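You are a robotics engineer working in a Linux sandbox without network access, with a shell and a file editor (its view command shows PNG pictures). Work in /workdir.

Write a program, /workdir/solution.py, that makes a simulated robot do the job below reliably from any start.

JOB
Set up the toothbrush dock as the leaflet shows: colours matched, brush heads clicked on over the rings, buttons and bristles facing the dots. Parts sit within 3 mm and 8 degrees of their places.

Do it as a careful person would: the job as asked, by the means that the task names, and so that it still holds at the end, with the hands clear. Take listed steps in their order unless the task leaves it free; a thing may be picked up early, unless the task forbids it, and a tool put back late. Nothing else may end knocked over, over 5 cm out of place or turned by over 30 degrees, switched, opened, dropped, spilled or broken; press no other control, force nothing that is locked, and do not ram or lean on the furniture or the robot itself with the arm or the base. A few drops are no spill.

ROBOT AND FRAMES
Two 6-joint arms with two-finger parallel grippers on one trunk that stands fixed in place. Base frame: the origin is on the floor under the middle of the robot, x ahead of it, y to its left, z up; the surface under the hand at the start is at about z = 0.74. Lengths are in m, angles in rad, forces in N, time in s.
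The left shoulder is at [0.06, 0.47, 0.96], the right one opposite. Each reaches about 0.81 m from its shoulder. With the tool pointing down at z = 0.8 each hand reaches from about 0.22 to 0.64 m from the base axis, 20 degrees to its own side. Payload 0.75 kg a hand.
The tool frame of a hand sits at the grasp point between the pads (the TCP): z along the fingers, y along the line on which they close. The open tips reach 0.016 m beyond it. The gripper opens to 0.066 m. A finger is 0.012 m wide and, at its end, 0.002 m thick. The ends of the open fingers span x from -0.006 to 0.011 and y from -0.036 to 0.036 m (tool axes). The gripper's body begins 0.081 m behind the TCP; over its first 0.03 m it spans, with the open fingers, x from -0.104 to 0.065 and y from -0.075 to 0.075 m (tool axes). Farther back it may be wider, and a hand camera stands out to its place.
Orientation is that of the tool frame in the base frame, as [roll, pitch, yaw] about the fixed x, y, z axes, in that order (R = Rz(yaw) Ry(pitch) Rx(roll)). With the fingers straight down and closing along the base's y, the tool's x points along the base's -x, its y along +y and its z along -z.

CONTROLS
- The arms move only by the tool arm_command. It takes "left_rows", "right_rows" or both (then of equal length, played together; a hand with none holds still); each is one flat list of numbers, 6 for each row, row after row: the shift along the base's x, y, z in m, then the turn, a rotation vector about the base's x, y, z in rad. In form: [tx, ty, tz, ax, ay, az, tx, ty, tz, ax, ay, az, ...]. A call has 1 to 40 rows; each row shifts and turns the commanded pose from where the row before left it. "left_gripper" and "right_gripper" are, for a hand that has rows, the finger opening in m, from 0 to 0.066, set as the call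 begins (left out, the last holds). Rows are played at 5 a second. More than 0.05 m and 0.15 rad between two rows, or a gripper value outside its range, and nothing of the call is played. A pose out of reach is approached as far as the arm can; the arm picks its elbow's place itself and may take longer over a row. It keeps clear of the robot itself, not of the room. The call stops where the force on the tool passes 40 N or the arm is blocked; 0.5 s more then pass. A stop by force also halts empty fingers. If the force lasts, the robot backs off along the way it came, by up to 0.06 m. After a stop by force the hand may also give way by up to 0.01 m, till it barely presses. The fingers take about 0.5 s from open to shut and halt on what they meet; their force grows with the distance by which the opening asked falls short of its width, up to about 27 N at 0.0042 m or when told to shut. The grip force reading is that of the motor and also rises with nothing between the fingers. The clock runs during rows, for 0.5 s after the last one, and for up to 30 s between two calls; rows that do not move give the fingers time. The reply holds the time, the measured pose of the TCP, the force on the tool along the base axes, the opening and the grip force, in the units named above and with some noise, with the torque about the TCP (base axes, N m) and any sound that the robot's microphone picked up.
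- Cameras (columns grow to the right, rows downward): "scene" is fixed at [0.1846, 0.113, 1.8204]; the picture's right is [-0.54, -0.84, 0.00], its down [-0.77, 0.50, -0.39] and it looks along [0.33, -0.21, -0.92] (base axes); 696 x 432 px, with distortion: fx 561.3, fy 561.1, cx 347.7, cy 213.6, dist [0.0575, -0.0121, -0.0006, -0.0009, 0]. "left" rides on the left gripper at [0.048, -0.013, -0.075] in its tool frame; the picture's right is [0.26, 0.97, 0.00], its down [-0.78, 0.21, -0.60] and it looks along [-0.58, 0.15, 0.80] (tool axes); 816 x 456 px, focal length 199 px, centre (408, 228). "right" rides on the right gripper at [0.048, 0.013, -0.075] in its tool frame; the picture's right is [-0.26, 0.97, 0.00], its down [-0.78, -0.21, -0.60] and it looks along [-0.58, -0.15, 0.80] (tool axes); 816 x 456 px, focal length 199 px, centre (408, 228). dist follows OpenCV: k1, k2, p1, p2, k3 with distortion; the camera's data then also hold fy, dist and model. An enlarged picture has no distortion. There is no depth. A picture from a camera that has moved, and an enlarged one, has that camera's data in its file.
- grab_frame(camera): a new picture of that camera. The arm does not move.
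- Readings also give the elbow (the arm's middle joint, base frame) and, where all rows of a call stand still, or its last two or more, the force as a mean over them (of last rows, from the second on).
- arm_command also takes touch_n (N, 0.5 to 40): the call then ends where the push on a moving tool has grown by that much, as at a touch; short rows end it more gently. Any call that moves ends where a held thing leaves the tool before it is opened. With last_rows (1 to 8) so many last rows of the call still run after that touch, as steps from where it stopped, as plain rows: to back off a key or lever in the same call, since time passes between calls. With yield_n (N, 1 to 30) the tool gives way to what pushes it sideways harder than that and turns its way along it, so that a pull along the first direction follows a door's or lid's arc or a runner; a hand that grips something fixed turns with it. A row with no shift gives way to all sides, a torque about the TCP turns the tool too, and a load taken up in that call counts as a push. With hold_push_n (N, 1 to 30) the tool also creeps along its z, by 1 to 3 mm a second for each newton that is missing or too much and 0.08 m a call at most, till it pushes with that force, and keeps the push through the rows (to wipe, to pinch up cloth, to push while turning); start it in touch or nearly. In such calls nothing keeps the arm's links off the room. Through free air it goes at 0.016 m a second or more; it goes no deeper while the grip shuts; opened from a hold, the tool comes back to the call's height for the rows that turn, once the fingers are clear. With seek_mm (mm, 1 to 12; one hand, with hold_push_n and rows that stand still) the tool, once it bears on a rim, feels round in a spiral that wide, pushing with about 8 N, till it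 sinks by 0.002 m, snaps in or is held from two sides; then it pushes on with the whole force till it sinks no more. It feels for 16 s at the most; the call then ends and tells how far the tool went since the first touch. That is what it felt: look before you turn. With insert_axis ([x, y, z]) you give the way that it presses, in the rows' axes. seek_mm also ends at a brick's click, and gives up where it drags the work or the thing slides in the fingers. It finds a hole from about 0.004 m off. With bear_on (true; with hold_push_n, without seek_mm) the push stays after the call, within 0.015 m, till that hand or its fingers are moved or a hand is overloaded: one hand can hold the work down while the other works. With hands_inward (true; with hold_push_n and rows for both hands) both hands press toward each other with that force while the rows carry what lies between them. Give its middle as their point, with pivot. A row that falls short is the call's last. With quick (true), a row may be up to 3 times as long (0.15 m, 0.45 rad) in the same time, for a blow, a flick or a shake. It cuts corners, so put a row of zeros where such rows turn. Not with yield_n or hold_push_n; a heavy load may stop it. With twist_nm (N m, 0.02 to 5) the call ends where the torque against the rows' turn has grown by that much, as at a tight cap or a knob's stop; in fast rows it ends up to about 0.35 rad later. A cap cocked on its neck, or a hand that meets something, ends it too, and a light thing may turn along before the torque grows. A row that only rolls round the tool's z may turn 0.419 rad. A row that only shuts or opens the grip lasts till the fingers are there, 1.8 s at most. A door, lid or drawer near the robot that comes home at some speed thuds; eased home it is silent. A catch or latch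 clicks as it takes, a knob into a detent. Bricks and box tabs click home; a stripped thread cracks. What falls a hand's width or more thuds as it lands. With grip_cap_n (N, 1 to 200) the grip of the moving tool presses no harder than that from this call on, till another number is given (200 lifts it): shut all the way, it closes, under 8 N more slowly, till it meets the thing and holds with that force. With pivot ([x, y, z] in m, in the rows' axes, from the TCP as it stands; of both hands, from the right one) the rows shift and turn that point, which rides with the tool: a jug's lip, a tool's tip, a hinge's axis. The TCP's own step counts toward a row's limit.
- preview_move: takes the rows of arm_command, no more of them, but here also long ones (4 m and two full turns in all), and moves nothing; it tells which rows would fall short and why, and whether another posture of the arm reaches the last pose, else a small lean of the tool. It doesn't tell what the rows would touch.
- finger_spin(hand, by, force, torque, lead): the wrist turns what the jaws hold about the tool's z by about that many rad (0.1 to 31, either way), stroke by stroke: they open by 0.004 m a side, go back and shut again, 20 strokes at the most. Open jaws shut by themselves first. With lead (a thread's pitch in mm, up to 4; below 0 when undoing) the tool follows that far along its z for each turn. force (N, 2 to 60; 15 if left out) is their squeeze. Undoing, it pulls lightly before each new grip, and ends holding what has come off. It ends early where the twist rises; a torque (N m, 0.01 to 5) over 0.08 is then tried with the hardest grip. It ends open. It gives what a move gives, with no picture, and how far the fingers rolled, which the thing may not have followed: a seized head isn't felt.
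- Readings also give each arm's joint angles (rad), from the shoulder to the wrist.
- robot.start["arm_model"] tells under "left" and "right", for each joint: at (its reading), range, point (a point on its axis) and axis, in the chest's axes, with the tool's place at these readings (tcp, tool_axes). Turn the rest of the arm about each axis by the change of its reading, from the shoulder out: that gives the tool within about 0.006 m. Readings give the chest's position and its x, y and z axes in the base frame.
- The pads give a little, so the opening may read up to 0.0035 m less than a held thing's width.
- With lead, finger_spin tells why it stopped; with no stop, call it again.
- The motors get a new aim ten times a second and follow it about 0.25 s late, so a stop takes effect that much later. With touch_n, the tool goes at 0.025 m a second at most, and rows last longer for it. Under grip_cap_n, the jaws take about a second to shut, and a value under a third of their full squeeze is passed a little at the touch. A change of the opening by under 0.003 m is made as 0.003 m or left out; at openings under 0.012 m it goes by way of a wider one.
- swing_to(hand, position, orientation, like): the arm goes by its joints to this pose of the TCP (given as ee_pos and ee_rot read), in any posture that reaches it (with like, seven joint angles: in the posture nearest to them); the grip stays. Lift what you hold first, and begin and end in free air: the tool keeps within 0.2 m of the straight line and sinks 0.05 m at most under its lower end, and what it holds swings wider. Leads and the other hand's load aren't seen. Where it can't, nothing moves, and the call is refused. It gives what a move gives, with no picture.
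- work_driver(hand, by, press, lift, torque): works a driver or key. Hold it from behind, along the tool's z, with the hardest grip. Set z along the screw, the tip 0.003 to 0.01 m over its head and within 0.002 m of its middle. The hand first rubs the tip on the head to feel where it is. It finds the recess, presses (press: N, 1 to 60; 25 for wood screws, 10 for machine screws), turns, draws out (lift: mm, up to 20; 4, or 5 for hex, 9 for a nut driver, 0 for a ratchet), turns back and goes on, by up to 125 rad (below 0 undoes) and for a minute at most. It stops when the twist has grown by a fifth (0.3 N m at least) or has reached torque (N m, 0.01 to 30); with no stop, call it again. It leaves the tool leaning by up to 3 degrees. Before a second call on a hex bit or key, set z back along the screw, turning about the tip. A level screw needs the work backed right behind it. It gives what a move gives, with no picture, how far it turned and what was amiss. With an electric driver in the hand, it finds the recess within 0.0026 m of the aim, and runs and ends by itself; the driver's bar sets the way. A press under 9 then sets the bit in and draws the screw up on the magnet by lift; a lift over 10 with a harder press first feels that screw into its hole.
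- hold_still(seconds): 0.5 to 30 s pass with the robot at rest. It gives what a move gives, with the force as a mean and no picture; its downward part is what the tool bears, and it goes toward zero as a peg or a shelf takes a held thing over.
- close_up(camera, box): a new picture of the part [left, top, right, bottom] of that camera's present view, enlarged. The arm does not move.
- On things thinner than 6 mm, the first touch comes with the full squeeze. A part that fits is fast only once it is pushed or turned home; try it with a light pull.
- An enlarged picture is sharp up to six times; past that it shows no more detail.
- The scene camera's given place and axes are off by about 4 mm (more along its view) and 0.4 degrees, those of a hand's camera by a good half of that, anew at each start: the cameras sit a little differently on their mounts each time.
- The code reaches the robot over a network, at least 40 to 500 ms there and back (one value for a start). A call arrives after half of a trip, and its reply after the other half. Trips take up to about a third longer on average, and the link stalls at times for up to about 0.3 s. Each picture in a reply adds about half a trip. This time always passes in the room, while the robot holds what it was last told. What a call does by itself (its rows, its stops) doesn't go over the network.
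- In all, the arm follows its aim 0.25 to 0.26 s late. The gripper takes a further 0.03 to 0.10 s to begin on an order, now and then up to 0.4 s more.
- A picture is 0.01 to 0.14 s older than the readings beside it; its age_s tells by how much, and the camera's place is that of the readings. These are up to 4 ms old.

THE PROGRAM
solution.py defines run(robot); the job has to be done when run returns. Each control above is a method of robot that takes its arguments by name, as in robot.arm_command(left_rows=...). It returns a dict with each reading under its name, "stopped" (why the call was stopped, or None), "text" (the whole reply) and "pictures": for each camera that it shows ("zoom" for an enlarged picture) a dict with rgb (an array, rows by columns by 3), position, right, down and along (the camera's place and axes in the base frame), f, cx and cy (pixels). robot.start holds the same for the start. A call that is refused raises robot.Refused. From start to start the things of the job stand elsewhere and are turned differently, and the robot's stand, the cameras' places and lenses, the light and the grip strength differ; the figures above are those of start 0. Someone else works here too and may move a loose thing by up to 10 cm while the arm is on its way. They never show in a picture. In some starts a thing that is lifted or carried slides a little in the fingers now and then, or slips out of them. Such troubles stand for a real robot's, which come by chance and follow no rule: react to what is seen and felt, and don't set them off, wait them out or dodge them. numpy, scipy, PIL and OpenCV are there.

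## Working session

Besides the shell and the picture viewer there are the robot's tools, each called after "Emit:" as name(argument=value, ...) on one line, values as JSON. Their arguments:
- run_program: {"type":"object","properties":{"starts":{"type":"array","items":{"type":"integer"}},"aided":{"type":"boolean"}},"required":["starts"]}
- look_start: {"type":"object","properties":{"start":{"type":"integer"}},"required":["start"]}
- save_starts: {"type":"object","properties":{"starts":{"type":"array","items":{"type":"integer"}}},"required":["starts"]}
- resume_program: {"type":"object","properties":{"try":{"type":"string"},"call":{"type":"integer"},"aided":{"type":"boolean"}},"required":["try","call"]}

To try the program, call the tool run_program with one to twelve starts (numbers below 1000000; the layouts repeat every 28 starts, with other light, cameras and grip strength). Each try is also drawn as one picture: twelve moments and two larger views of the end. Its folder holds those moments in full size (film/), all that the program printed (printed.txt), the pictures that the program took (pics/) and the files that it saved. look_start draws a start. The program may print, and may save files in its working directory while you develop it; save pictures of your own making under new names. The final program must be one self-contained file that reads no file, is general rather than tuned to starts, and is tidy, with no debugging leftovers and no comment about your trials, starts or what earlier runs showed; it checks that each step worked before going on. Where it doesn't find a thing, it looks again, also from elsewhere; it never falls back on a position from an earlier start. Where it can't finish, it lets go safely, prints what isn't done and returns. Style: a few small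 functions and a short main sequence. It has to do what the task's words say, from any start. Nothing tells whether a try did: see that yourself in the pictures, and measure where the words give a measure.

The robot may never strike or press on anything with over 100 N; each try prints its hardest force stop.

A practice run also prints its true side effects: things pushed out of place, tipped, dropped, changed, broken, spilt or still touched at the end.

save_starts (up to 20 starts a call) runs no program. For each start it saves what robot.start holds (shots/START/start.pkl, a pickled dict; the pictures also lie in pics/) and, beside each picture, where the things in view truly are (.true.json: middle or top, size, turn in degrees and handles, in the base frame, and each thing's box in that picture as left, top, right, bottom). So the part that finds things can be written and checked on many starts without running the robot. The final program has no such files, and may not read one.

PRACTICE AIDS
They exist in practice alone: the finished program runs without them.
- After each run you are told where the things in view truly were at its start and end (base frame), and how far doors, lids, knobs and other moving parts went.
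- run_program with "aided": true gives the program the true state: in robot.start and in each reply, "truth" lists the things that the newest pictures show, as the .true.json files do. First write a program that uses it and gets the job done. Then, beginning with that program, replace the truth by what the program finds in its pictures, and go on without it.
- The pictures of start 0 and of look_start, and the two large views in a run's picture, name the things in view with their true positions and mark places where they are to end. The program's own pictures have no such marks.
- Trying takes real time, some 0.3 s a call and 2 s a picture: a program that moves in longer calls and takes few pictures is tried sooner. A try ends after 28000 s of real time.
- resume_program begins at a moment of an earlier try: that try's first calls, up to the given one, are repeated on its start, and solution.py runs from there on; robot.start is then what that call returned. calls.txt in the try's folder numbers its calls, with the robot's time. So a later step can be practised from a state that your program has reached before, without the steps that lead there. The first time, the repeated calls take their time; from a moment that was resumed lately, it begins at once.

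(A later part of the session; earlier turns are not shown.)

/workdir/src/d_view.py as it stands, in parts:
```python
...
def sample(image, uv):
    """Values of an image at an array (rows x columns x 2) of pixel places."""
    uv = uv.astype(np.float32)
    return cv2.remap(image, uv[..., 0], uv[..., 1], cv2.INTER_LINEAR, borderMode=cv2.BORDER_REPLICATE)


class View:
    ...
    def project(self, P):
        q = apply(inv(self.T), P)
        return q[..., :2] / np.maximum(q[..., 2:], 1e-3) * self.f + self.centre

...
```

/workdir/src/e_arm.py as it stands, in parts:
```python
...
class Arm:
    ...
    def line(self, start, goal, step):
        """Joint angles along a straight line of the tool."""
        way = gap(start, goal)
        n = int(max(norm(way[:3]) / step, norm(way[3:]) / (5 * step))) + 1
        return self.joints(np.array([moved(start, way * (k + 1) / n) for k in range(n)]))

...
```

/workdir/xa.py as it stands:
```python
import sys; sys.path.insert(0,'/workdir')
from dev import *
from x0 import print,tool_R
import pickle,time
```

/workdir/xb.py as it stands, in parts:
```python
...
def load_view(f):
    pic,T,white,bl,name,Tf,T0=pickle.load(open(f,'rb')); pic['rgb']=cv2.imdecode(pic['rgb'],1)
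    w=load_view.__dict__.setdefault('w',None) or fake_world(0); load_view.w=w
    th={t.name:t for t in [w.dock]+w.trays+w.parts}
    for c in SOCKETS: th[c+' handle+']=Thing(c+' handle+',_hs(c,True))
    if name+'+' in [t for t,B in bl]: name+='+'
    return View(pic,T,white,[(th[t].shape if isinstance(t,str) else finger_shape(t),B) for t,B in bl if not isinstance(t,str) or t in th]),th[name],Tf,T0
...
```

```bash
cd /workdir && grep -E " tray (OK|maybe|no) " runs/02[4-9]*/out.txt runs/03*/out.txt | sed 's/runs.//; s/.out.txt: //' | cut -c1-120; n=$(grep -n ">> blue ring" runs/031_start49/out.txt | head -1 | cut -d: -f1); sed -n "$n,+62p" runs/031_start49/out.txt | grep -v "^  h " | cut -c1-130
```

```text
024_start1 t026 c59 tray OK 113/123/178 col 0.65 z2.2 at [495.  217.3 735.1] yaw 87 tilt 0 lead inf
024_start1 t027 c60 tray no 0/75/179 col 0.22 z2.0 at [364.2 229.  738.9] yaw 125 tilt 0 lead inf
024_start1 t028 c61 tray no 5/66/180 col 0.15 z2.0 at [ 554.5 -220.2  739.5] yaw 62 tilt 0 lead inf
024_start1 t038 c73 tray OK 169/172/183 col 0.55 z1.8 at [ 517.3 -362.3  730.1] yaw 90 tilt 1 lead inf
024_start1 t091 c161 tray OK 108/157/183 col 0.63 z1.9 at [494.5 215.1 730. ] yaw 86 tilt 1 lead inf
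024_start1 t092 c162 tray no 6/91/181 col 0.10 z2.1 at [ 224.6 -141.8  740.8] yaw 88 tilt 0 lead inf
024_start1 t093 c163 tray no 4/119/179 col 0.08 z2.3 at [ 250.8 -134.4  740.5] yaw 151 tilt 0 lead inf
024_start1 t108 c180 tray no 5/91/182 col 0.09 z2.0 at [273.6   3.7 739.7] yaw 64 tilt 0 lead inf
024_start1 t109 c181 tray no 2/68/181 col 0.19 z2.0 at [244.9 -38.3 740.5] yaw 60 tilt 0 lead inf
024_start1 t128 c203 tray no 85/89/181 col 0.29 z2.8 at [ 515.9 -366.9  734.3] yaw 91 tilt 0 lead inf
024_start1 t129 c204 tray no 6/150/179 col -0.07 z2.7 at [313.4 198.7 740.4] yaw 34 tilt 0 lead inf
024_start1 t150 c228 tray no 20/137/179 col -0.08 z1.9 at [639.9 498.8 736.3] yaw 51 tilt 1 lead inf
024_start1 t151 c229 tray no 10/117/180 col 0.11 z2.8 at [702.7 503.  737.2] yaw 156 tilt 1 lead inf
024_start1 t168 c248 tray no 1/58/181 col 0.12 z2.4 at [558.1  41.5 740. ] yaw 84 tilt 0 lead inf
024_start1 t169 c249 tray no 3/104/180 col 0.04 z2.4 at [588.7  50.5 740.4] yaw -178 tilt 0 lead inf
024_start1 t176 c259 tray no 54/132/180 col 0.47 z2.2 at [ 538.4 -342.3  737.7] yaw 2 tilt 2 lead inf
024_start1 t177 c260 tray OK 116/119/182 col 0.50 z2.2 at [ 514.6 -364.3  735. ] yaw 90 tilt 0 lead inf
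024_start1 t263 c494 tray OK 106/110/181 col 0.33 z2.3 at [ 516.2 -366.2  734.6] yaw 90 tilt 0 lead inf
024_start1 t264 c495 tray no 3/161/179 col -0.03 z2.3 at [276.  177.6 742.5] yaw 30 tilt 0 lead inf
024_start1 t265 c496 tray no 2/132/179 col -0.15 z2.4 at [316.3 123.4 740. ] yaw 29 tilt 0 lead inf
024_start1 t273 c506 tray OK 125/137/179 col 0.71 z2.4 at [490.8 218.4 734.4] yaw 86 tilt 0 lead inf
024_start27 t023 c56 tray OK 98/108/177 col 0.52 z2.1 at [428.8 259.6 735.2] yaw 102 tilt 0 lead inf
024_start27 t024 c57 tray no 6/86/183 col 0.15 z1.8 at [ 497.9 -173.1  740.5] yaw 172 tilt 0 lead inf
024_start27 t025 c58 tray no 2/77/181 col 0.03 z2.0 at [ 540.5 -146.   738.4] yaw 37 tilt 0 lead inf
024_start27 t040 c75 tray no 69/122/183 col 0.25 z2.0 at [ 482.7 -394.1  739.7] yaw 0 tilt 0 lead inf
024_start27 t041 c76 tray no 78/112/183 col 0.35 z2.0 at [ 482.4 -335.9  739.5] yaw 0 tilt 0 lead inf
024_start27 t054 c92 tray no 60/169/180 col 0.19 z1.7 at [641.3 541.6 736.7] yaw -0 tilt 1 lead inf
024_start27 t055 c93 tray no 15/175/179 col 0.12 z2.0 at [613.4 507.  739.1] yaw 161 tilt 0 lead inf
024_start27 t056 c97 tray no 26/136/183 col 0.22 z1.9 at [ 640.  -364.3  730.1] yaw 90 tilt 1 lead inf
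024_start27 t057 c98 tray no 6/152/183 col 0.24 z1.8 at [ 650.3 -345.7  740.3] yaw 160 tilt 0 lead inf
024_start27 t062 c105 tray OK 130/131/181 col 0.35 z1.8 at [ 465.4 -366.   733.1] yaw 90 tilt 1 lead inf
024_start27 t221 c452 tray no 0/114/179 col 0.14 z1.8 at [259.9 167.  739.9] yaw 88 tilt 0 lead inf
024_start27 t222 c453 tray no 33/111/177 col 0.16 z1.8 at [271.8 221.1 739.9] yaw 103 tilt 1 lead inf
024_start27 t223 c454 tray no 31/113/177 col 0.22 z1.8 at [273.5 221.6 740. ] yaw 103 tilt 1 lead inf
024_start27 t224 c455 tray no 0/118/179 col 0.14 z1.8 at [256.2 170.4 740.2] yaw 84 tilt 0 lead inf
024_start27 t240 c473 tray no 54/115/177 col 0.25 z2.0 at [327.3 232.8 740.1] yaw 103 tilt 1 lead inf
024_start27 t241 c474 tray no 58/119/177 col 0.20 z1.9 at [364.7 242.5 738.7] yaw 102 tilt 1 lead inf
024_start27 t242 c475 tray no 59/110/177 col 0.26 z2.0 at [413.8 213.1 744.2] yaw 12 tilt 1 lead inf
024_start27 t243 c476 tray no 51/104/177 col 0.16 z2.0 at [317.5 230.8 739.9] yaw 103 tilt 1 lead inf
024_start27 t249 c484 tray OK 111/138/181 col 0.63 z1.8 at [ 461.2 -364.2  738.9] yaw 90 tilt 2 lead inf
024_start27 t250 c485 tray no 6/115/179 col 0.08 z1.8 at [241.3  64.5 738.8] yaw 101 tilt 0 lead inf
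024_start27 t251 c486 tray no 29/132/179 col -0.14 z2.0 at [240.3  35.1 741.5] yaw 44 tilt 0 lead inf
024_start27 t254 c491 tray no 32/112/179 col 0.20 z2.1 at [395.9  76.4 740.4] yaw 166 tilt 1 lead inf
024_start27 t255 c492 tray no 11/131/178 col -0.05 z1.9 at [475.2  63.8 742.7] yaw 5 tilt 1 lead inf
024_start27 t258 c498 tray OK 125/128/183 col 0.44 z1.8 at [434.7 258.4 730.7] yaw 102 tilt 1 lead inf
024_start3 t020 c53 tray no 14/106/178 col 0.43 z2.0 at [432.8 228.8 737.8] yaw 96 tilt 1 lead inf
024_start3 t021 c54 tray no 4/83/178 col 0.13 z2.1 at [290.8 214.3 739.5] yaw 100 tilt 0 lead inf
024_start3 t022 c55 tray no 15/105/178 col 0.43 z2.0 at [432.7 230.  737.8] yaw 96 tilt 1 lead inf
024_start3 t023 c56 tray no 3/83/179 col 0.13 z2.1 at [291.5 214.4 739.8] yaw 95 tilt 0 lead inf
024_start3 t037 c72 tray no 58/111/183 col 0.35 z2.0 at [ 484.3 -400.9  739.4] yaw -0 tilt 0 lead inf
024_start3 t038 c73 tray OK 102/104/183 col 0.60 z2.0 at [ 465.6 -371.5  726.8] yaw 90 tilt 0 lead inf
024_start3 t039 c74 tray no 28/139/178 col -0.06 z2.9 at [ 721.5 -410.8  740.1] yaw 90 tilt 0 lead inf
024_start3 t040 c75 tray no 58/111/183 col 0.35 z2.0 at [ 484.4 -400.9  739.3] yaw -0 tilt 0 lead inf
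024_start3 t056 c94 tray no 6/135/183 col 0.35 z1.8 at [544.  320.5 736.8] yaw 118 tilt 0 lead inf
024_start3 t057 c95 tray no 17/131/183 col 0.12 z1.7 at [551.6 293.1 735.3] yaw 98 tilt 0 lead inf
024_start3 t067 c108 tray no 30/151/182 col -0.01 z2.7 at [ 695.  -327.8  740. ] yaw -0 tilt 0 lead inf
024_start3 t068 c109 tray no 2/129/183 col 0.12 z2.0 at [ 628.8 -275.2  739.6] yaw 9 tilt 0 lead inf
024_start3 t084 c127 tray no 40/73/179 col 0.17 z1.9 at [242.7  51.5 739.3] yaw 90 tilt 0 lead inf
024_start3 t085 c128 tray no 2/93/180 col 0.01 z2.0 at [262.8   1.8 740.9] yaw 27 tilt 0 lead inf
024_start3 t089 c135 tray no 3/101/183 col 0.20 z2.0 at [432.9 287.8 735.8] yaw 149 tilt 1 lead inf
024_start3 t090 c136 tray no 6/141/183 col 0.29 z1.8 at [461.4 241.1 739.3] yaw 60 tilt 0 lead inf
024_start3 t099 c147 tray no 20/119/181 col 0.44 z1.8 at [594.9 305.4 738.4] yaw 100 tilt 0 lead inf
024_start3 t100 c148 tray no 11/60/180 col 0.13 z2.1 at [550.4 264.8 739.7] yaw 1 tilt 0 lead inf
024_start3 t103 c154 tray no 26/71/180 col -0.03 z2.3 at [355.   37.1 739.2] yaw 3 tilt 0 lead inf
024_start3 t104 c155 tray no 35/40/180 col -0.22 z2.1 at [432.6  40.7 739.5] yaw 3 tilt 0 lead inf
024_start3 t113 c167 tray no 29/151/181 col 0.21 z1.9 at [689.1 299.  736.8] yaw 81 tilt 0 lead inf
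024_start3 t114 c168 tray no 18/143/183 col 0.02 z2.1 at [642.9 276.9 739.1] yaw 178 tilt 0 lead inf
024_start3 t115 c172 tray no 2/60/180 col 0.07 z1.7 at [ 495.9 -228.1  739.4] yaw 102 tilt 0 lead inf
024_start3 t116 c173 tray no 33/170/180 col -0.01 z1.8 at [ 334.4 -710.6  739.8] yaw -1 tilt 0 lead inf
024_start3 t118 c177 tray no 6/130/183 col -0.11 z1.9 at [ 669.9 -140.9  738.9] yaw 137 tilt 0 lead inf
024_start3 t119 c178 tray no 14/125/182 col 0.05 z1.9 at [ 681.4 -137.3  735.4] yaw 109 tilt 1 lead inf
024_start3 t120 c181 tray no 26/164/180 col -0.06 z1.9 at [ 641.9 -706.3  739.8] yaw 0 tilt 0 lead inf
024_start3 t121 c182 tray no 23/119/181 col -0.04 z2.0 at [ 600.3 -705.6  740. ] yaw 0 tilt 0 lead inf
024_start3 t130 c194 tray no 77/97/181 col 0.46 z1.8 at [429.9 280.6 734.8] yaw 93 tilt 1 lead inf
024_start3 t131 c195 tray no 41/83/181 col 0.32 z2.0 at [406.7 255.1 740.2] yaw 3 tilt 0 lead inf
024_start3 t132 c198 tray no 13/121/181 col 0.17 z2.3 at [658.5  14.  739.3] yaw 109 tilt 0 lead inf
024_start3 t133 c199 tray no 13/141/181 col -0.02 z2.2 at [734.5 278.1 734.6] yaw 178 tilt 1 lead inf
024_start3 t136 c204 tray OK 85/93/177 col 0.17 z1.7 at [426.5 279.5 734.8] yaw 93 tilt 1 lead inf
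024_start3 t370 c746 tray OK 102/120/183 col 0.50 z2.1 at [ 465.6 -371.2  726.7] yaw 90 tilt 1 lead inf
024_start3 t371 c747 tray no 18/119/180 col 0.02 z2.2 at [ 592.3 -143.8  740. ] yaw 178 tilt 1 lead inf
024_start3 t372 c748 tray no 24/100/179 col -0.30 z2.0 at [ 549.1 -166.1  735.8] yaw 89 tilt 2 lead inf
024_start3 t384 c762 tray no 10/112/179 col 0.23 z1.8 at [524.4 -88.5 739.6] yaw 57 tilt 0 lead inf
024_start3 t385 c763 tray no 3/99/179 col -0.17 z2.1 at [ 488.  -100.6  740.3] yaw 82 tilt 0 lead inf
024_start3 t391 c771 tray no 21/137/183 col -0.06 z2.0 at [ 341.4 -582.3  740.1] yaw 90 tilt 0 lead inf
024_start3 t392 c772 tray no 0/147/183 col -0.02 z2.0 at [ 328.9 -639.9  739.9] yaw 68 tilt 0 lead inf
024_start3 t399 c781 tray no 5/128/179 col 0.02 z2.1 at [ 622.3 -115.   740.4] yaw 90 tilt 0 lead inf
024_start3 t400 c782 tray no 7/117/179 col -0.19 z2.1 at [618.  -58.  740.4] yaw 86 tilt 0 lead inf
024_start3 t401 c785 tray no 36/174/180 col -0.01 z2.1 at [ 640.3 -710.1  739.9] yaw 0 tilt 0 lead inf
024_start3 t402 c786 tray no 27/119/180 col 0.01 z2.1 at [ 583.3 -710.1  739.7] yaw 0 tilt 0 lead inf
024_start3 t413 c799 tray no 8/174/179 col 0.07 z2.2 at [225.4  19.8 740.1] yaw 32 tilt 0 lead inf
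024_start3 t414 c800 tray no 5/122/180 col 0.07 z2.0 at [241.7  43.3 739.6] yaw 120 tilt 0 lead inf
024_start3 t422 c810 tray no 42/122/179 col -0.29 z2.2 at [473.   44.9 738.3] yaw 2 tilt 1 lead inf
024_start3 t423 c811 tray no 47/99/180 col -0.29 z2.0 at [446.3  63.1 741. ] yaw 93 tilt 1 lead inf
024_start3 t430 c820 tray no 13/133/182 col -0.10 z2.2 at [ 666.7 -183.9  740.2] yaw 103 tilt 0 lead inf
024_start3 t431 c821 tray no 14/127/181 col -0.00 z2.2 at [ 657.6 -125.4  740.1] yaw 99 tilt 0 lead inf
024_start3 t438 c830 tray no 47/126/177 col 0.22 z2.2 at [312.3 267.4 741.8] yaw 94 tilt 1 lead inf
024_start3 t439 c831 tray no 0/125/179 col 0.18 z2.1 at [348.  213.8 740. ] yaw 89 tilt 0 lead inf
024_start3 t446 c841 tray no 16/158/181 col 0.17 z2.4 at [665.3   9.1 735.1] yaw 109 tilt 1 lead inf
024_start3 t447 c842 tray no 14/172/180 col 0.04 z2.4 at [656.  -73.3 734.1] yaw 140 tilt 0 lead inf
024_start3 t448 c845 tray OK 135/145/183 col 0.55 z1.9 at [431.9 279.4 728.6] yaw 93 tilt 1 lead inf
024_start3 t492 c923 tray no 21/148/179 col -0.09 z2.0 at [281.5 159.6 738.3] yaw -0 tilt 0 lead inf
024_start3 t493 c924 tray no 2/137/180 col -0.17 z2.0 at [300.6 136.8 739.8] yaw 114 tilt 0 lead inf
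024_start3 t494 c925 tray no 28/150/179 col -0.10 z2.0 at [282.2 169.5 739.1] yaw -0 tilt 0 lead inf
024_start3 t495 c926 tray no 5/143/180 col -0.12 z2.0 at [298.2 136.4 740. ] yaw 118 tilt 0 lead inf
024_start3 t502 c935 tray no 20/124/179 col 0.21 z2.0 at [413.3 168.2 741. ] yaw 4 tilt 0 lead inf
024_start3 t503 c936 tray no 17/124/181 col 0.31 z2.1 at [ 522.9 -189.8  739.2] yaw 84 tilt 1 lead inf
024_start3 t504 c937 tray no 22/117/179 col 0.23 z2.0 at [412.7 181.6 744.2] yaw 4 tilt 1 lead inf
024_start3 t505 c938 tray no 15/125/181 col 0.28 z2.1 at [ 523.3 -189.2  738.5] yaw 85 tilt 0 lead inf
024_start3 t512 c947 tray no 45/130/180 col -0.10 z2.2 at [425.1  35.6 741.7] yaw 2 tilt 1 lead inf
024_start3 t513 c948 tray no 7/125/183 col -0.06 z2.1 at [ 508.  -155.   735.9] yaw -10 tilt 0 lead inf
024_start3 t514 c949 tray no 44/130/180 col -0.09 z2.2 at [424.7  36.  741.3] yaw 2 tilt 1 lead inf
024_start3 t515 c950 tray no 9/125/183 col 0.10 z2.1 at [ 510.1 -155.4  736.7] yaw -11 tilt 0 lead inf
024_start3 t519 c956 tray OK 123/145/181 col 0.57 z1.9 at [ 468.3 -371.1  733.7] yaw 89 tilt 1 lead inf
024_start3 t520 c957 tray no 5/128/180 col 0.08 z2.3 at [216.    3.7 739.7] yaw 31 tilt 0 lead inf
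024_start3 t521 c958 tray no 7/136/180 col -0.01 z2.0 at [248.3  23.2 740.4] yaw 123 tilt 0 lead inf
024_start3 t524 c964 tray OK 138/147/183 col 0.54 z1.9 at [432.4 279.2 728.8] yaw 93 tilt 1 lead inf
024_start3 t552 c1024 tray no 3/160/180 col -0.13 z2.0 at [265.2 158.7 740.4] yaw -1 tilt 0 lead inf
024_start3 t553 c1025 tray no 4/177/177 col 0.07 z2.2 at [235.8 187.1 740. ] yaw 29 tilt 0 lead inf
024_start3 t554 c1026 tray no 20/149/179 col -0.06 z2.0 at [280.6 158.3 738.9] yaw -0 tilt 0 lead inf
024_start3 t555 c1027 tray no 2/137/179 col 0.08 z2.2 at [239.2 149.4 738.1] yaw 22 tilt 0 lead inf
024_start3 t562 c1036 tray no 43/138/177 col 0.24 z2.1 at [317.5 267.  741.9] yaw 94 tilt 1 lead inf
024_start3 t563 c1037 tray no 26/122/179 col 0.22 z2.0 at [412.6 182.5 744.5] yaw 4 tilt 1 lead inf
024_start3 t564 c1038 tray no 49/140/177 col 0.23 z2.1 at [317.8 267.1 741.9] yaw 94 tilt 1 lead inf
024_start3 t565 c1039 tray no 20/122/179 col 0.22 z2.0 at [412.5 182.3 744.7] yaw 4 tilt 1 lead inf
024_start3 t572 c1048 tray no 46/134/180 col -0.04 z2.2 at [425.3  36.1 741.4] yaw 3 tilt 1 lead inf
024_start3 t573 c1049 tray no 54/155/181 col 0.22 z2.1 at [ 566.2 -372.2  734.3] yaw 90 tilt 1 lead inf
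024_start3 t574 c1050 tray no 45/137/180 col -0.04 z2.2 at [425.3  42.1 738.5] yaw 3 tilt 1 lead inf
024_start3 t575 c1051 tray no 52/156/181 col 0.22 z2.1 at [ 567.4 -372.1  734.3] yaw 90 tilt 1 lead inf
024_start3 t579 c1057 tray OK 135/142/181 col 0.57 z1.9 at [ 467.9 -371.3  732. ] yaw 89 tilt 1 lead inf
024_start3 t580 c1058 tray no 5/118/180 col -0.13 z2.0 at [261.6   0.8 738.5] yaw 125 tilt 1 lead inf
024_start3 t581 c1059 tray no 6/141/180 col -0.09 z2.0 at [243.6  42.8 740.2] yaw 117 tilt 0 lead inf
024_start3 t584 c1065 tray OK 140/147/183 col 0.53 z1.9 at [432.2 279.3 728.6] yaw 93 tilt 1 lead inf
024_start3 t613 c1125 tray no 6/148/180 col -0.08 z2.0 at [267.8 167.  741. ] yaw -4 tilt 0 lead inf
024_start3 t614 c1126 tray no 2/137/179 col 0.07 z2.2 at [236.4 165.7 739.9] yaw 26 tilt 0 lead inf
024_start3 t615 c1127 tray no 19/148/179 col -0.10 z2.0 at [280.4 160.1 737.4] yaw -0 tilt 1 lead inf
024_start3 t616 c1128 tray no 2/155/179 col 0.11 z2.2 at [240.6 172.7 740. ] yaw 27 tilt 0 lead inf
024_start3 t623 c1137 tray no 42/139/177 col 0.23 z2.1 at [317.7 266.9 741.9] yaw 94 tilt 1 lead inf
024_start3 t624 c1138 tray no 27/124/179 col 0.22 z2.0 at [412.4 182.2 744.6] yaw 3 tilt 1 lead inf
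024_start3 t625 c1139 tray no 47/139/177 col 0.23 z2.1 at [317.9 266.9 741.9] yaw 95 tilt 1 lead inf
024_start3 t626 c1140 tray no 24/124/179 col 0.22 z2.0 at [412.4 181.9 744.4] yaw 3 tilt 1 lead inf
024_start3 t633 c1149 tray no 45/132/180 col -0.06 z2.2 at [425.4  35.5 741.8] yaw 3 tilt 1 lead inf
024_start3 t634 c1150 tray no 2/74/180 col 0.13 z2.6 at [ 442.5 -504.   741. ] yaw -25 tilt 0 lead inf
024_start3 t635 c1151 tray no 44/131/180 col -0.05 z2.2 at [425.3  35.5 741.8] yaw 3 tilt 1 lead inf
024_start3 t636 c1152 tray no 3/74/180 col 0.13 z2.6 at [ 441.7 -500.4  740.7] yaw -29 tilt 0 lead inf
024_start3 t643 c1161 tray OK 123/146/181 col 0.58 z1.9 at [ 467.9 -371.2  733.6] yaw 89 tilt 1 lead inf
024_start3 t644 c1162 tray no 4/140/180 col -0.13 z2.0 at [238.5  46.9 740.4] yaw 119 tilt 0 lead inf
024_start3 t645 c1163 tray no 9/128/180 col 0.15 z2.3 at [227.2 -19.1 739.7] yaw 30 tilt 0 lead inf
024_start3 t648 c1169 tray OK 131/146/183 col 0.53 z1.9 at [432.2 279.4 728.9] yaw 93 tilt 1 lead inf
024_start3 t693 c1246 tray no 4/154/179 col 0.05 z2.0 at [257.5 153.5 740.1] yaw 6 tilt 0 lead inf
< truncated lines 150-159 >
....6] yaw 3 tilt 1 lead inf
024_start3 t708 c1265 tray no 52/156/181 col 0.23 z2.1 at [ 568.9 -372.2  734.4] yaw 90 tilt 1 lead inf
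024_start3 t711 c1270 tray OK 120/143/181 col 0.58 z1.9 at [ 467.9 -371.3  732.7] yaw 89 tilt 0 lead inf
024_start3 t712 c1271 tray no 9/133/180 col -0.00 z2.0 at [275.3 -14.9 738.7] yaw 122 tilt 0 lead inf
024_start3 t713 c1272 tray no 7/123/180 col 0.06 z2.0 at [246.6  21.2 739.8] yaw 125 tilt 0 lead inf
024_start3 t716 c1278 tray OK 131/146/183 col 0.55 z1.9 at [432.2 279.2 728.6] yaw 93 tilt 1 lead inf
024_start3 t740 c1334 tray no 5/153/180 col -0.03 z2.0 at [255.7 156.9 740.4] yaw 2 tilt 0 lead inf
024_start3 t741 c1335 tray no 0/135/179 col 0.03 z1.9 at [258.3 178.9 740.1] yaw 89 tilt 0 lead inf
024_start3 t742 c1336 tray no 5/151/180 col 0.01 z2.0 at [252.5 154.3 740.3] yaw 4 tilt 0 lead inf
024_start3 t743 c1337 tray no 18/146/179 col 0.01 z1.9 at [245.6 176.6 740.3] yaw 90 tilt 0 lead inf
024_start3 t746 c1342 tray no 46/136/177 col 0.23 z2.1 at [316.8 266.9 741.7] yaw 94 tilt 1 lead inf
024_start3 t747 c1343 tray no 17/132/179 col 0.18 z2.0 at [414.1 159.5 740.1] yaw 4 tilt 0 lead inf
024_start3 t748 c1344 tray no 47/137/177 col 0.23 z2.1 at [317.  267.1 741.7] yaw 94 tilt 1 lead inf
024_start3 t749 c1345 tray no 22/121/179 col 0.22 z2.0 at [412.5 181.6 744.3] yaw 3 tilt 1 lead inf
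024_start3 t752 c1350 tray no 47/129/180 col -0.10 z2.2 at [423.8  34.8 741.6] yaw 2 tilt 2 lead inf
024_start3 t753 c1351 tray no 15/83/180 col 0.17 z2.8 at [ 458.6 -494.3  738.8] yaw 89 tilt 0 lead inf
024_start3 t754 c1352 tray no 48/131/180 col -0.03 z2.2 at [426.4  34.8 742.7] yaw 3 tilt 1 lead inf
024_start3 t755 c1353 tray no 15/83/180 col 0.17 z2.8 at [ 458.5 -494.2  738.8] yaw 89 tilt 0 lead inf
024_start3 t758 c1358 tray OK 119/143/181 col 0.58 z1.9 at [ 468.  -371.1  733.4] yaw 89 tilt 1 lead inf
024_start3 t759 c1359 tray no 6/129/180 col 0.04 z2.3 at [215.    7.4 739.8] yaw 30 tilt 0 lead inf
024_start3 t760 c1360 tray no 7/116/180 col -0.02 z2.0 at [261.  -28.4 739.7] yaw 119 tilt 0 lead inf
024_start3 t763 c1366 tray OK 135/147/183 col 0.55 z1.9 at [432.2 279.4 729.1] yaw 93 tilt 1 lead inf
024_start3 t789 c1424 tray no 3/145/180 col -0.06 z2.0 at [277.6 123.8 740.5] yaw -2 tilt 0 lead inf
024_start3 t790 c1425 tray no 2/138/179 col 0.08 z1.9 at [273.3 170.  740. ] yaw 90 tilt 0 lead inf
024_start3 t791 c1426 tray no 20/144/179 col -0.15 z2.0 at [281.5 120.  737.9] yaw -0 tilt 0 lead inf
024_start3 t792 c1427 tray no 3/141/180 col 0.08 z1.9 at [261.9 166.6 739.8] yaw 69 tilt 0 lead inf
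024_start3 t799 c1436 tray no 51/142/177 col 0.25 z2.2 at [321.4 267.5 742.2] yaw 94 tilt 1 lead inf
024_start3 t800 c1437 tray no 13/105/182 col 0.15 z2.0 at [ 509.3 -206.5  739.4] yaw 166 tilt 0 lead inf
024_start3 t801 c1438 tray no 55/135/177 col 0.24 z2.2 at [316.7 267.4 741.9] yaw 94 tilt 1 lead inf
024_start3 t802 c1439 tray no 16/105/182 col 0.16 z2.0 at [ 509.2 -206.6  739.4] yaw 166 tilt 0 lead inf
024_start3 t809 c1448 tray no 47/134/180 col -0.03 z2.2 at [425.5  36.  741.7] yaw 3 tilt 1 lead inf
024_start3 t810 c1449 tray no 3/70/180 col 0.13 z2.6 at [ 431.5 -486.9  740.9] yaw -37 tilt 0 lead inf
024_start3 t811 c1450 tray no 44/135/180 col -0.08 z2.2 at [424.2  36.5 740.9] yaw 2 tilt 1 lead inf
024_start3 t812 c1451 tray no 4/74/180 col 0.13 z2.6 at [ 436.6 -482.2  740.9] yaw -30 tilt 0 lead inf
024_start3 t816 c1457 tray OK 134/143/181 col 0.58 z1.9 at [ 467.7 -371.4  732. ] yaw 89 tilt 1 lead inf
024_start3 t817 c1458 tray no 8/98/180 col -0.10 z2.0 at [271.8 -23.3 741. ] yaw 120 tilt 0 lead inf
024_start3 t818 c1459 tray no 6/128/180 col 0.05 z2.3 at [214.1   8.4 739.2] yaw 31 tilt 0 lead inf
024_start3 t821 c1465 tray OK 134/148/183 col 0.55 z2.0 at [432.2 279.5 728.7] yaw 93 tilt 1 lead inf
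024_start3 t848 c1524 tray no 21/148/179 col -0.04 z2.0 at [281.2 157.8 739.2] yaw -0 tilt 0 lead inf
024_start3 t849 c1525 tray no 3/143/179 col 0.03 z2.2 at [242.2 162.8 739.2] yaw 23 tilt 0 lead inf
024_start3 t850 c1526 tray no 4/152/179 col 0.01 z2.0 at [259.  153.7 740.1] yaw 5 tilt 0 lead inf
024_start3 t851 c1527 tray no 3/140/179 col 0.04 z2.3 at [244.2 163.5 739.8] yaw 27 tilt 0 lead inf
024_start3 t858 c1536 tray no 51/136/177 col 0.23 z2.2 at [317.  267.1 741.9] yaw 94 tilt 1 lead inf
024_start3 t859 c1537 tray no 17/107/182 col 0.17 z2.0 at [ 509.4 -206.6  739.6] yaw 165 tilt 0 lead inf
024_start3 t860 c1538 tray no 62/143/177 col 0.27 z2.2 at [358.1 267.4 745.9] yaw 93 tilt 1 lead inf
024_start3 t861 c1539 tray no 15/109/182 col 0.10 z2.0 at [ 511.5 -203.8  739.4] yaw 166 tilt 0 lead inf
024_start3 t868 c1548 tray no 47/142/180 col -0.11 z2.2 at [427.6  38.9 738.6] yaw -1 tilt 3 lead inf
024_start3 t869 c1549 tray no 12/82/180 col 0.15 z2.8 at [ 457.7 -500.8  739.9] yaw 89 tilt 0 lead inf
024_start3 t870 c1550 tray no 45/149/180 col -0.18 z2.2 at [433.1  40.1 739.6] yaw 1 tilt 2 lead inf
024_start3 t871 c1551 tray no 16/85/180 col 0.17 z2.8 at [ 458.2 -494.   739.5] yaw 89 tilt 0 lead inf
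024_start3 t878 c1560 tray OK 128/145/181 col 0.58 z1.9 at [ 468.3 -371.4  731.9] yaw 89 tilt 1 lead inf
024_start3 t879 c1561 tray no 5/128/180 col 0.03 z2.3 at [218.8   4.  740. ] yaw 32 tilt 0 lead inf
024_start3 t880 c1562 tray no 7/135/180 col -0.07 z2.0 at [242.3  29.7 739.3] yaw 121 tilt 0 lead inf
024_start3 t883 c1568 tray OK 138/146/183 col 0.55 z1.9 at [432.2 279.4 728.9] yaw 93 tilt 1 lead inf
025_start27 t016 c49 tray no 44/92/176 col 0.27 z2.2 at [294.4 224.1 741.3] yaw 102 tilt 2 lead -4
025_start27 t023 c58 tray maybe 69/122/183 col 0.25 z2.0 at [ 482.5 -394.1  739.5] yaw 0 tilt 0 lead 16
025_start27 t025 c61 tray no 64/117/182 col -0.04 z2.2 at [ 482.4 -394.1  739.4] yaw 0 tilt 0 lead 11
025_start27 t026 c63 tray no 71/142/183 col 0.07 z2.0 at [ 483.2 -394.6  739.2] yaw 0 tilt 0 lead 0
025_start27 t027 c65 tray no 54/143/183 col 0.07 z2.0 at [ 485.8 -392.3  734.9] yaw 0 tilt 1 lead -35
025_start3 t021 c56 tray no 60/123/183 col 0.34 z2.0 at [ 484.2 -401.   739.3] yaw -0 tilt 0 lead -3
025_start3 t023 c58 tray OK 104/104/183 col 0.60 z2.0 at [ 465.7 -371.5  726.6] yaw 90 tilt 0 lead 104
026_start27 t016 c49 tray OK 95/106/177 col 0.52 z2.1 at [428.9 259.7 735.3] yaw 102 tilt 0 lead 84
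026_start27 t017 c50 tray no 3/77/181 col 0.02 z2.0 at [ 538.7 -149.6  739.3] yaw 39 tilt 0 lead -71
026_start27 t024 c59 tray maybe 69/122/183 col 0.24 z2.0 at [ 483.  -393.8  738.9] yaw 0 tilt 0 lead 16
026_start27 t027 c64 tray no 66/117/183 col -0.02 z2.1 at [ 482.6 -394.2  739. ] yaw 0 tilt 0 lead 15
026_start27 t028 c66 tray no 67/134/183 col 0.13 z2.0 at [ 483.7 -394.7  738.8] yaw 0 tilt 0 lead 0
026_start27 t029 c68 tray no 53/141/183 col 0.02 z2.0 at [ 482.7 -392.5  737.6] yaw 0 tilt 0 lead -35
026_start27 t034 c76 tray no 65/158/179 col 0.07 z1.7 at [640.3 516.2 734. ] yaw 90 tilt 3 lead -28
026_start27 t038 c86 tray no 32/128/183 col 0.24 z1.9 at [ 623.1 -363.7  729.4] yaw 90 tilt 1 lead -64
026_start27 t039 c87 tray no 10/155/183 col 0.10 z1.8 at [ 657.6 -350.9  739.5] yaw 163 tilt 0 lead -135
026_start27 t041 c91 tray OK 107/129/181 col 0.53 z1.8 at [ 465.2 -365.2  737.3] yaw 90 tilt 2 lead 85
026_start7 t019 c52 tray no 5/88/178 col 0.16 z2.1 at [333.4 204.4 742.5] yaw 30 tilt 0 lead -78
026_start7 t027 c65 tray no 75/162/183 col 0.28 z2.0 at [ 490.7 -391.6  737. ] yaw 1 tilt 0 lead -12
026_start7 t028 c66 tray no 76/168/183 col 0.19 z1.8 at [ 525.5 -362.8  729. ] yaw 91 tilt 0 lead -16
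026_start7 t031 c69 tray OK 121/121/183 col 0.52 z2.0 at [ 469.8 -363.6  728.5] yaw 91 tilt 0 lead 121
026_start7 t039 c83 tray no 7/154/183 col 0.34 z1.6 at [567.2 253.1 741.4] yaw 35 tilt 0 lead -140
026_start7 t043 c94 tray no 9/75/179 col 0.08 z1.9 at [239.2  65.9 741. ] yaw 118 tilt 0 lead -57
026_start7 t045 c99 tray OK 103/124/183 col 0.39 z1.7 at [455.  267.2 732. ] yaw 90 tilt 1 lead 82
028_start1 t018 c51 tray maybe 74/120/178 col 0.66 z2.2 at [492.2 219.3 733.4] yaw 85 tilt 1 lead 28 TRUE [ 3.  -6.3  9.
028_start1 t025 c60 tray OK 168/172/183 col 0.44 z1.8 at [ 517.3 -361.8  730.2] yaw 90 tilt 1 lead 164 TRUE [-2.2 -3.2 1
028_start18 t020 c53 tray no 5/103/180 col 0.07 z2.0 at [570.4 157.1 740. ] yaw 142 tilt 0 lead -93 TRUE [-86.4 110.9   
028_start18 t021 c54 tray no 9/107/180 col -0.06 z1.9 at [579.8 115.9 739.4] yaw 54 tilt 0 lead -89 TRUE [-95.8 152.1   
028_start18 t027 c64 tray OK 162/169/183 col 0.55 z1.8 at [ 528.2 -383.1  730.5] yaw 90 tilt 1 lead 155 TRUE [ 7.9 -3.9 
028_start18 t035 c75 tray no 26/65/183 col 0.11 z2.0 at [490.7 203.9 740.7] yaw 177 tilt 0 lead -13 TRUE [-6.7 64.1  2.3
028_start18 t041 c87 tray no 28/120/183 col 0.24 z2.1 at [ 610.8 -410.7  740.7] yaw 1 tilt 0 lead -64 TRUE [-74.8  23.7 
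028_start18 t043 c91 tray no 8/96/180 col 0.21 z2.0 at [178.5  27.4 736.9] yaw 172 tilt 1 lead -80 TRUE [ 357.5 -414.5  
028_start18 t044 c92 tray no 4/92/179 col 0.09 z2.0 at [254.6   1.2 740.5] yaw 34 tilt 0 lead -84 TRUE [ 281.4 -388.2   
028_start18 t045 c96 tray OK 92/129/180 col 0.50 z1.7 at [475.1 272.9 732.6] yaw 87 tilt 1 lead 55 TRUE [ 9.  -5.  10.4]
031_start36 t022 c61 tray no 4/99/181 col 0.05 z1.9 at [571.2 140.2 735.7] yaw 42 tilt 1 lead -91 
031_start36 t023 c62 tray no 7/120/181 col 0.01 z2.1 at [579.6 181.3 739.3] yaw 151 tilt 0 lead -106 
031_start36 t024 c63 tray no 6/65/182 col 0.14 z2.0 at [499.1 213.2 739.3] yaw 129 tilt 0 lead -53 
031_start36 t033 c75 tray no 80/164/183 col 0.36 z1.8 at [ 516.2 -380.6  728.1] yaw 88 tilt 0 lead -4 
031_start36 t034 c76 tray maybe 65/119/183 col 0.31 z2.0 at [ 485.2 -408.8  739.7] yaw 178 tilt 0 lead 11 
031_start36 t039 c85 tray maybe 60/78/183 col 0.35 z1.9 at [485.5 211.9 740.7] yaw 3 tilt 0 lead 42 
031_start44 t017 c50 tray OK 108/115/178 col 0.59 z2.5 at [520.9 221.9 736.7] yaw 90 tilt 0 lead 101 
031_start44 t022 c57 tray OK 144/163/183 col 0.62 z1.8 at [ 520.2 -414.3  730.3] yaw 91 tilt 0 lead 125 
031_start45 t023 c56 tray no 7/127/180 col 0.20 z1.8 at [573.   94.4 735.9] yaw 42 tilt 1 lead -113 
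031_start45 t024 c57 tray no 12/67/183 col 0.08 z1.8 at [404.9  93.6 738.5] yaw 77 tilt 0 lead -43 
031_start45 t032 c68 tray maybe 72/127/183 col 0.30 z2.0 at [ 490.5 -392.2  739.6] yaw 1 tilt 0 lead 17 
031_start45 t036 c75 tray no 43/151/183 col 0.32 z1.8 at [521.3 181.8 730.5] yaw 75 tilt 1 lead -65 
031_start45 t038 c77 tray no 18/90/183 col 0.28 z2.2 at [396.3 203.  739.8] yaw 42 tilt 0 lead -54 
031_start45 t042 c86 tray no 14/146/182 col 0.11 z2.5 at [ 713.5 -378.9  739.5] yaw 16 tilt 0 lead -118 
031_start45 t043 c87 tray no 34/137/180 col 0.19 z3.0 at [ 792.4 -356.7  740.2] yaw 16 tilt 0 lead -69 
031_start45 t045 c91 tray no 40/78/179 col 0.26 z1.9 at [242.9  56.1 738.9] yaw 90 tilt 0 lead 2 
031_start45 t046 c92 tray OK 106/114/181 col 0.46 z1.7 at [ 473.7 -362.1  732.7] yaw 90 tilt 1 lead 98 
031_start49 t021 c60 tray no 10/93/183 col 0.34 z1.9 at [ 494.8 -162.8  733.4] yaw 23 tilt 1 lead -73 
031_start49 t022 c63 tray no 49/88/180 col 0.30 z1.8 at [ 501.2 -165.8  738.5] yaw 89 tilt 1 lead 10 
031_start49 t023 c64 tray maybe 57/67/181 col 0.37 z2.2 at [ 436.  -163.8  737.5] yaw 90 tilt 1 lead 47 
031_start49 t030 c74 tray no 18/159/180 col 0.17 z2.0 at [584.8 513.1 739.5] yaw 168 tilt 0 lead -123 
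031_start49 t032 c76 tray no 36/112/180 col 0.30 z2.0 at [522.2 485.3 737.9] yaw 5 tilt 1 lead -40 
031_start49 t034 c81 tray no 30/131/182 col 0.06 z1.9 at [ 623.9 -532.8  740.7] yaw 90 tilt 0 lead -71 
031_start49 t035 c82 tray no 46/52/180 col 0.36 z2.3 at [ 458.8 -163.7  740.8] yaw 90 tilt 0 lead 40 
031_start49 t038 c87 tray no 6/106/180 col -0.06 z1.9 at [249.2  64.2 739.2] yaw 117 tilt 0 lead -94 
031_start49 t039 c88 tray no 9/116/180 col -0.08 z1.8 at [284.6  14.8 738.2] yaw 117 tilt 1 lead -98 
031_start49 t043 c95 tray maybe 78/89/179 col 0.15 z2.1 at [454.9 455.9 735.6] yaw 95 tilt 0 lead 67 
031_start51 t015 c48 tray OK 112/118/179 col 0.60 z1.9 at [451.8 224.  734.6] yaw 88 tilt 1 lead 106 
031_start51 t023 c58 tray maybe 73/123/183 col 0.41 z1.8 at [ 507.6 -423.3  731. ] yaw 89 tilt 1 lead 23 
031_start56 t017 c50 tray OK 105/116/178 col 0.61 z2.5 at [499.9 233.7 736.3] yaw 93 tilt 0 lead 94 
031_start56 t024 c62 tray OK 118/129/183 col 0.34 z1.9 at [ 502.3 -367.3  727. ] yaw 90 tilt 0 lead 107 
>> blue ring left 1002.2 blue ring [ 2.6  1.5 18.4] lean 30
!! LOST the blue ring is not where it was
  t128 c324 blue ring OK 84/110/110 col 0.86 z6.0 at [490.2 -38.6 741.4] yaw 0 tilt 0 lead 58 
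>> blue ring left 1002.2 blue ring [ 2.6  1.5 18.4] lean 30
!! LOST the blue ring is not where it was
  t129 c328 blue ring OK 87/110/110 col 0.85 z6.0 at [490.4 -38.6 741.8] yaw -0 tilt 0 lead 64 
>> blue ring left 1002.2 blue ring [ 2.6  1.5 18.4] lean 30
!! LOST the blue ring is not where it was
  t130 c332 blue ring OK 86/110/110 col 0.84 z6.0 at [490.3 -38.6 741.3] yaw 0 tilt 0 lead 62 
>> blue ring left 1002.2 blue ring [ 2.6  1.5 18.4] lean 30
!! LOST the blue ring is not where it was
  t131 c336 blue ring OK 85/110/110 col 0.85 z6.0 at [490.3 -38.8 741.6] yaw 0 tilt 0 lead 60 
>> blue ring left 74.0 blue ring [-6.   3.5 17.1] lean 50
  t132 c339 blue ring 0.73 [ -1.3   2.5  -2.3  -2.8 -17.2   0.1] z6.0 
  t133 c341 blue ring 0.63 [  1.9  -0.6  -0.3  -8.6 -20.5   0. ] z6.0 
  t134 c342 tray 0.52 [ -0.1  -6.7 -14.4   2.7  -0.6  -1.9] z1.0 
rim 2.0
rim now 9.7
  t135 c344 blue ring 0.63 [ 0.9 -0.1 -0.1  6.6  1.7  0.6] z6.0 
  t136 c346 blue ring 0.63 [ 0.3 -0.1  0.5  1.9  7.5 -0. ] z6.0 
pick miss [ 0.6  2.  -1.9]
pick miss [ 0.8  2.2 -1.7]
pick miss [ 0.9  2.3 -1.5]
pick miss [ 1.1  2.4 -1.4]
pick miss [ 1.3  2.5 -1.2]
!! RETRY the fingers did not get round the blue ring
>> blue ring right 8.4 blue ring [-6.9  0.  17.1] lean 50
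  t137 c354 blue ring 0.70 [ -1.3  -5.8   1.6  -5.  -10.5  -0.1] z6.0 
  t138 c356 blue ring 0.73 [-0.5  0.8  0.5 -5.  -8.9 -0.1] z6.0 
  t139 c357 tray 0.90 [-0.5 -1.8  6.7 -0.7 -0.1 -2.9] z1.0 
rim 1.7
rim now -1.2
!! RETRY the tray's rim is in the way
>> blue ring left 14.8 blue ring [-4.9  1.3 18. ] lean 40
  t140 c360 blue ring 0.78 [ 0.   4.4 -2.3  3.9  3.9  0.4] z6.0 
  t141 c362 blue ring 0.84 [ 2.3  0.1 -0.6  8.6 16.1  0.3] z6.0 
  t142 c363 tray 0.86 [ 0.   2.2 -6.5  0.3  0.1  1.2] z1.0 
rim 6.5
rim now 6.9
  t143 c365 blue ring 0.77 [ 0.1  0.3  0.5  1.4  1.2 -0. ] z6.0 
  t144 c367 blue ring 0.69 [-0.2  0.1  0.3  1.9  1.8  0.1] z6.0 
pick miss [-1.1  0.3  0.2]
width 16.2 17.5
  t145 c370 blue ring 0.74 [-1.1  0.4  0.2  0.1 -5.2 -0.1] z5.9 
  > 2.6 blue ring
  t146 c372 blue ring 0.77 [-0.   0.   0.   2.9 -0.7  0.1] z5.8 
  t147 c373 blue handle 0.87 [ 0.1  1.4  0.4 -2.8  1.8 -3.7] z2.7 
  t148 c376 blue ring 0.73 [ 0.  -0.  -0.  -2.  -0.9  0. ] z5.8 
  t149 c377 blue handle 0.87 [ 0.   0.3 -0.1  0.6  0.4 -3.4] z2.3 
  t150 c388 blue ring 0.94 [ 0.4 -0.4 -0.2 -3.1 -0.4  0.1] z5.8 
  t151 c389 blue handle 0.91 [ 0.3 -0.2 -0.6 -1.5  3.5 -1.6] z1.8 
attempt 0 blue ring [ 0.3 -0.7  0.1 -1.9  8.3 -3.6]
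```

```bash
cd /workdir && cat off.py patch.py | head -40; cat > t_rim.py <<'E'
exec(open('off.py').read())
import sys
ims=[]
for n in (157,180,154,165):
    v,th,T,T0=load_view('runs/031_start51/t%d.pkl'%n)
    # rectified top view on the ring's floor plane, 10 px/mm
    g=np.stack(np.meshgrid(np.arange(-35,35,.1),np.arange(-35,35,.1),0,indexing='ij'),-1)[:,:,0]*MM+T[:3,3]
    im=sample(v.rgb,v.project(g)); im=np.clip((im/255)**.6*300,0,255).astype(np.uint8)[...,::-1].copy()
    for k in range(0,700,50): cv2.line(im,(k,0),(k,8),(0,255,255)); cv2.line(im,(0,k),(8,k),(0,255,255))
    e=(v.eye-T[:3,3])*1e3; cv2.putText(im,'%d eye %s'%(n,e.round()),(20,30),0,.7,(0,255,255),2); ims.append(im)
cv2.imwrite('v/a.png',np.vstack([np.hstack(ims[:2]),np.hstack(ims[2:])]))
E
python3 t_rim.py
```

```text
import sys
exec(open('/workdir/xa.py').read().replace("from x0 import print,tool_R","")); load_src(globals()); exec(open('/workdir/xb.py').read())
track=_track
def note(*a): pass
def sub(f,a,b):
    s=open('/workdir/src/'+f).read(); assert s.count(a)==1,(f,a,s.count(a)); open('/workdir/src/'+f,'w').write(s.replace(a,b))
def redef(f,name,text):
    """replace top-level def/class name (or insert text before 'name' if text lacks it)"""
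    import re
    s=open('/workdir/src/'+f).read()
    m=re.search(r'^(def|class) '+name+r'\b.*?(?=^\S|\Z)',s,re.S|re.M)
    m=re.search(r'^(?:def|class) '+name+r'\b[^\n]*\n(?:(?:[ \t][^\n]*)?\n)*',s+'\n',re.M)
    assert m,name
    new=s[:m.start()]+(text.strip('\n')+'\n\n\n' if text.strip() else '')+s[m.end():]
    open('/workdir/src/'+f,'w').write(new.rstrip('\n')+'\n')
```

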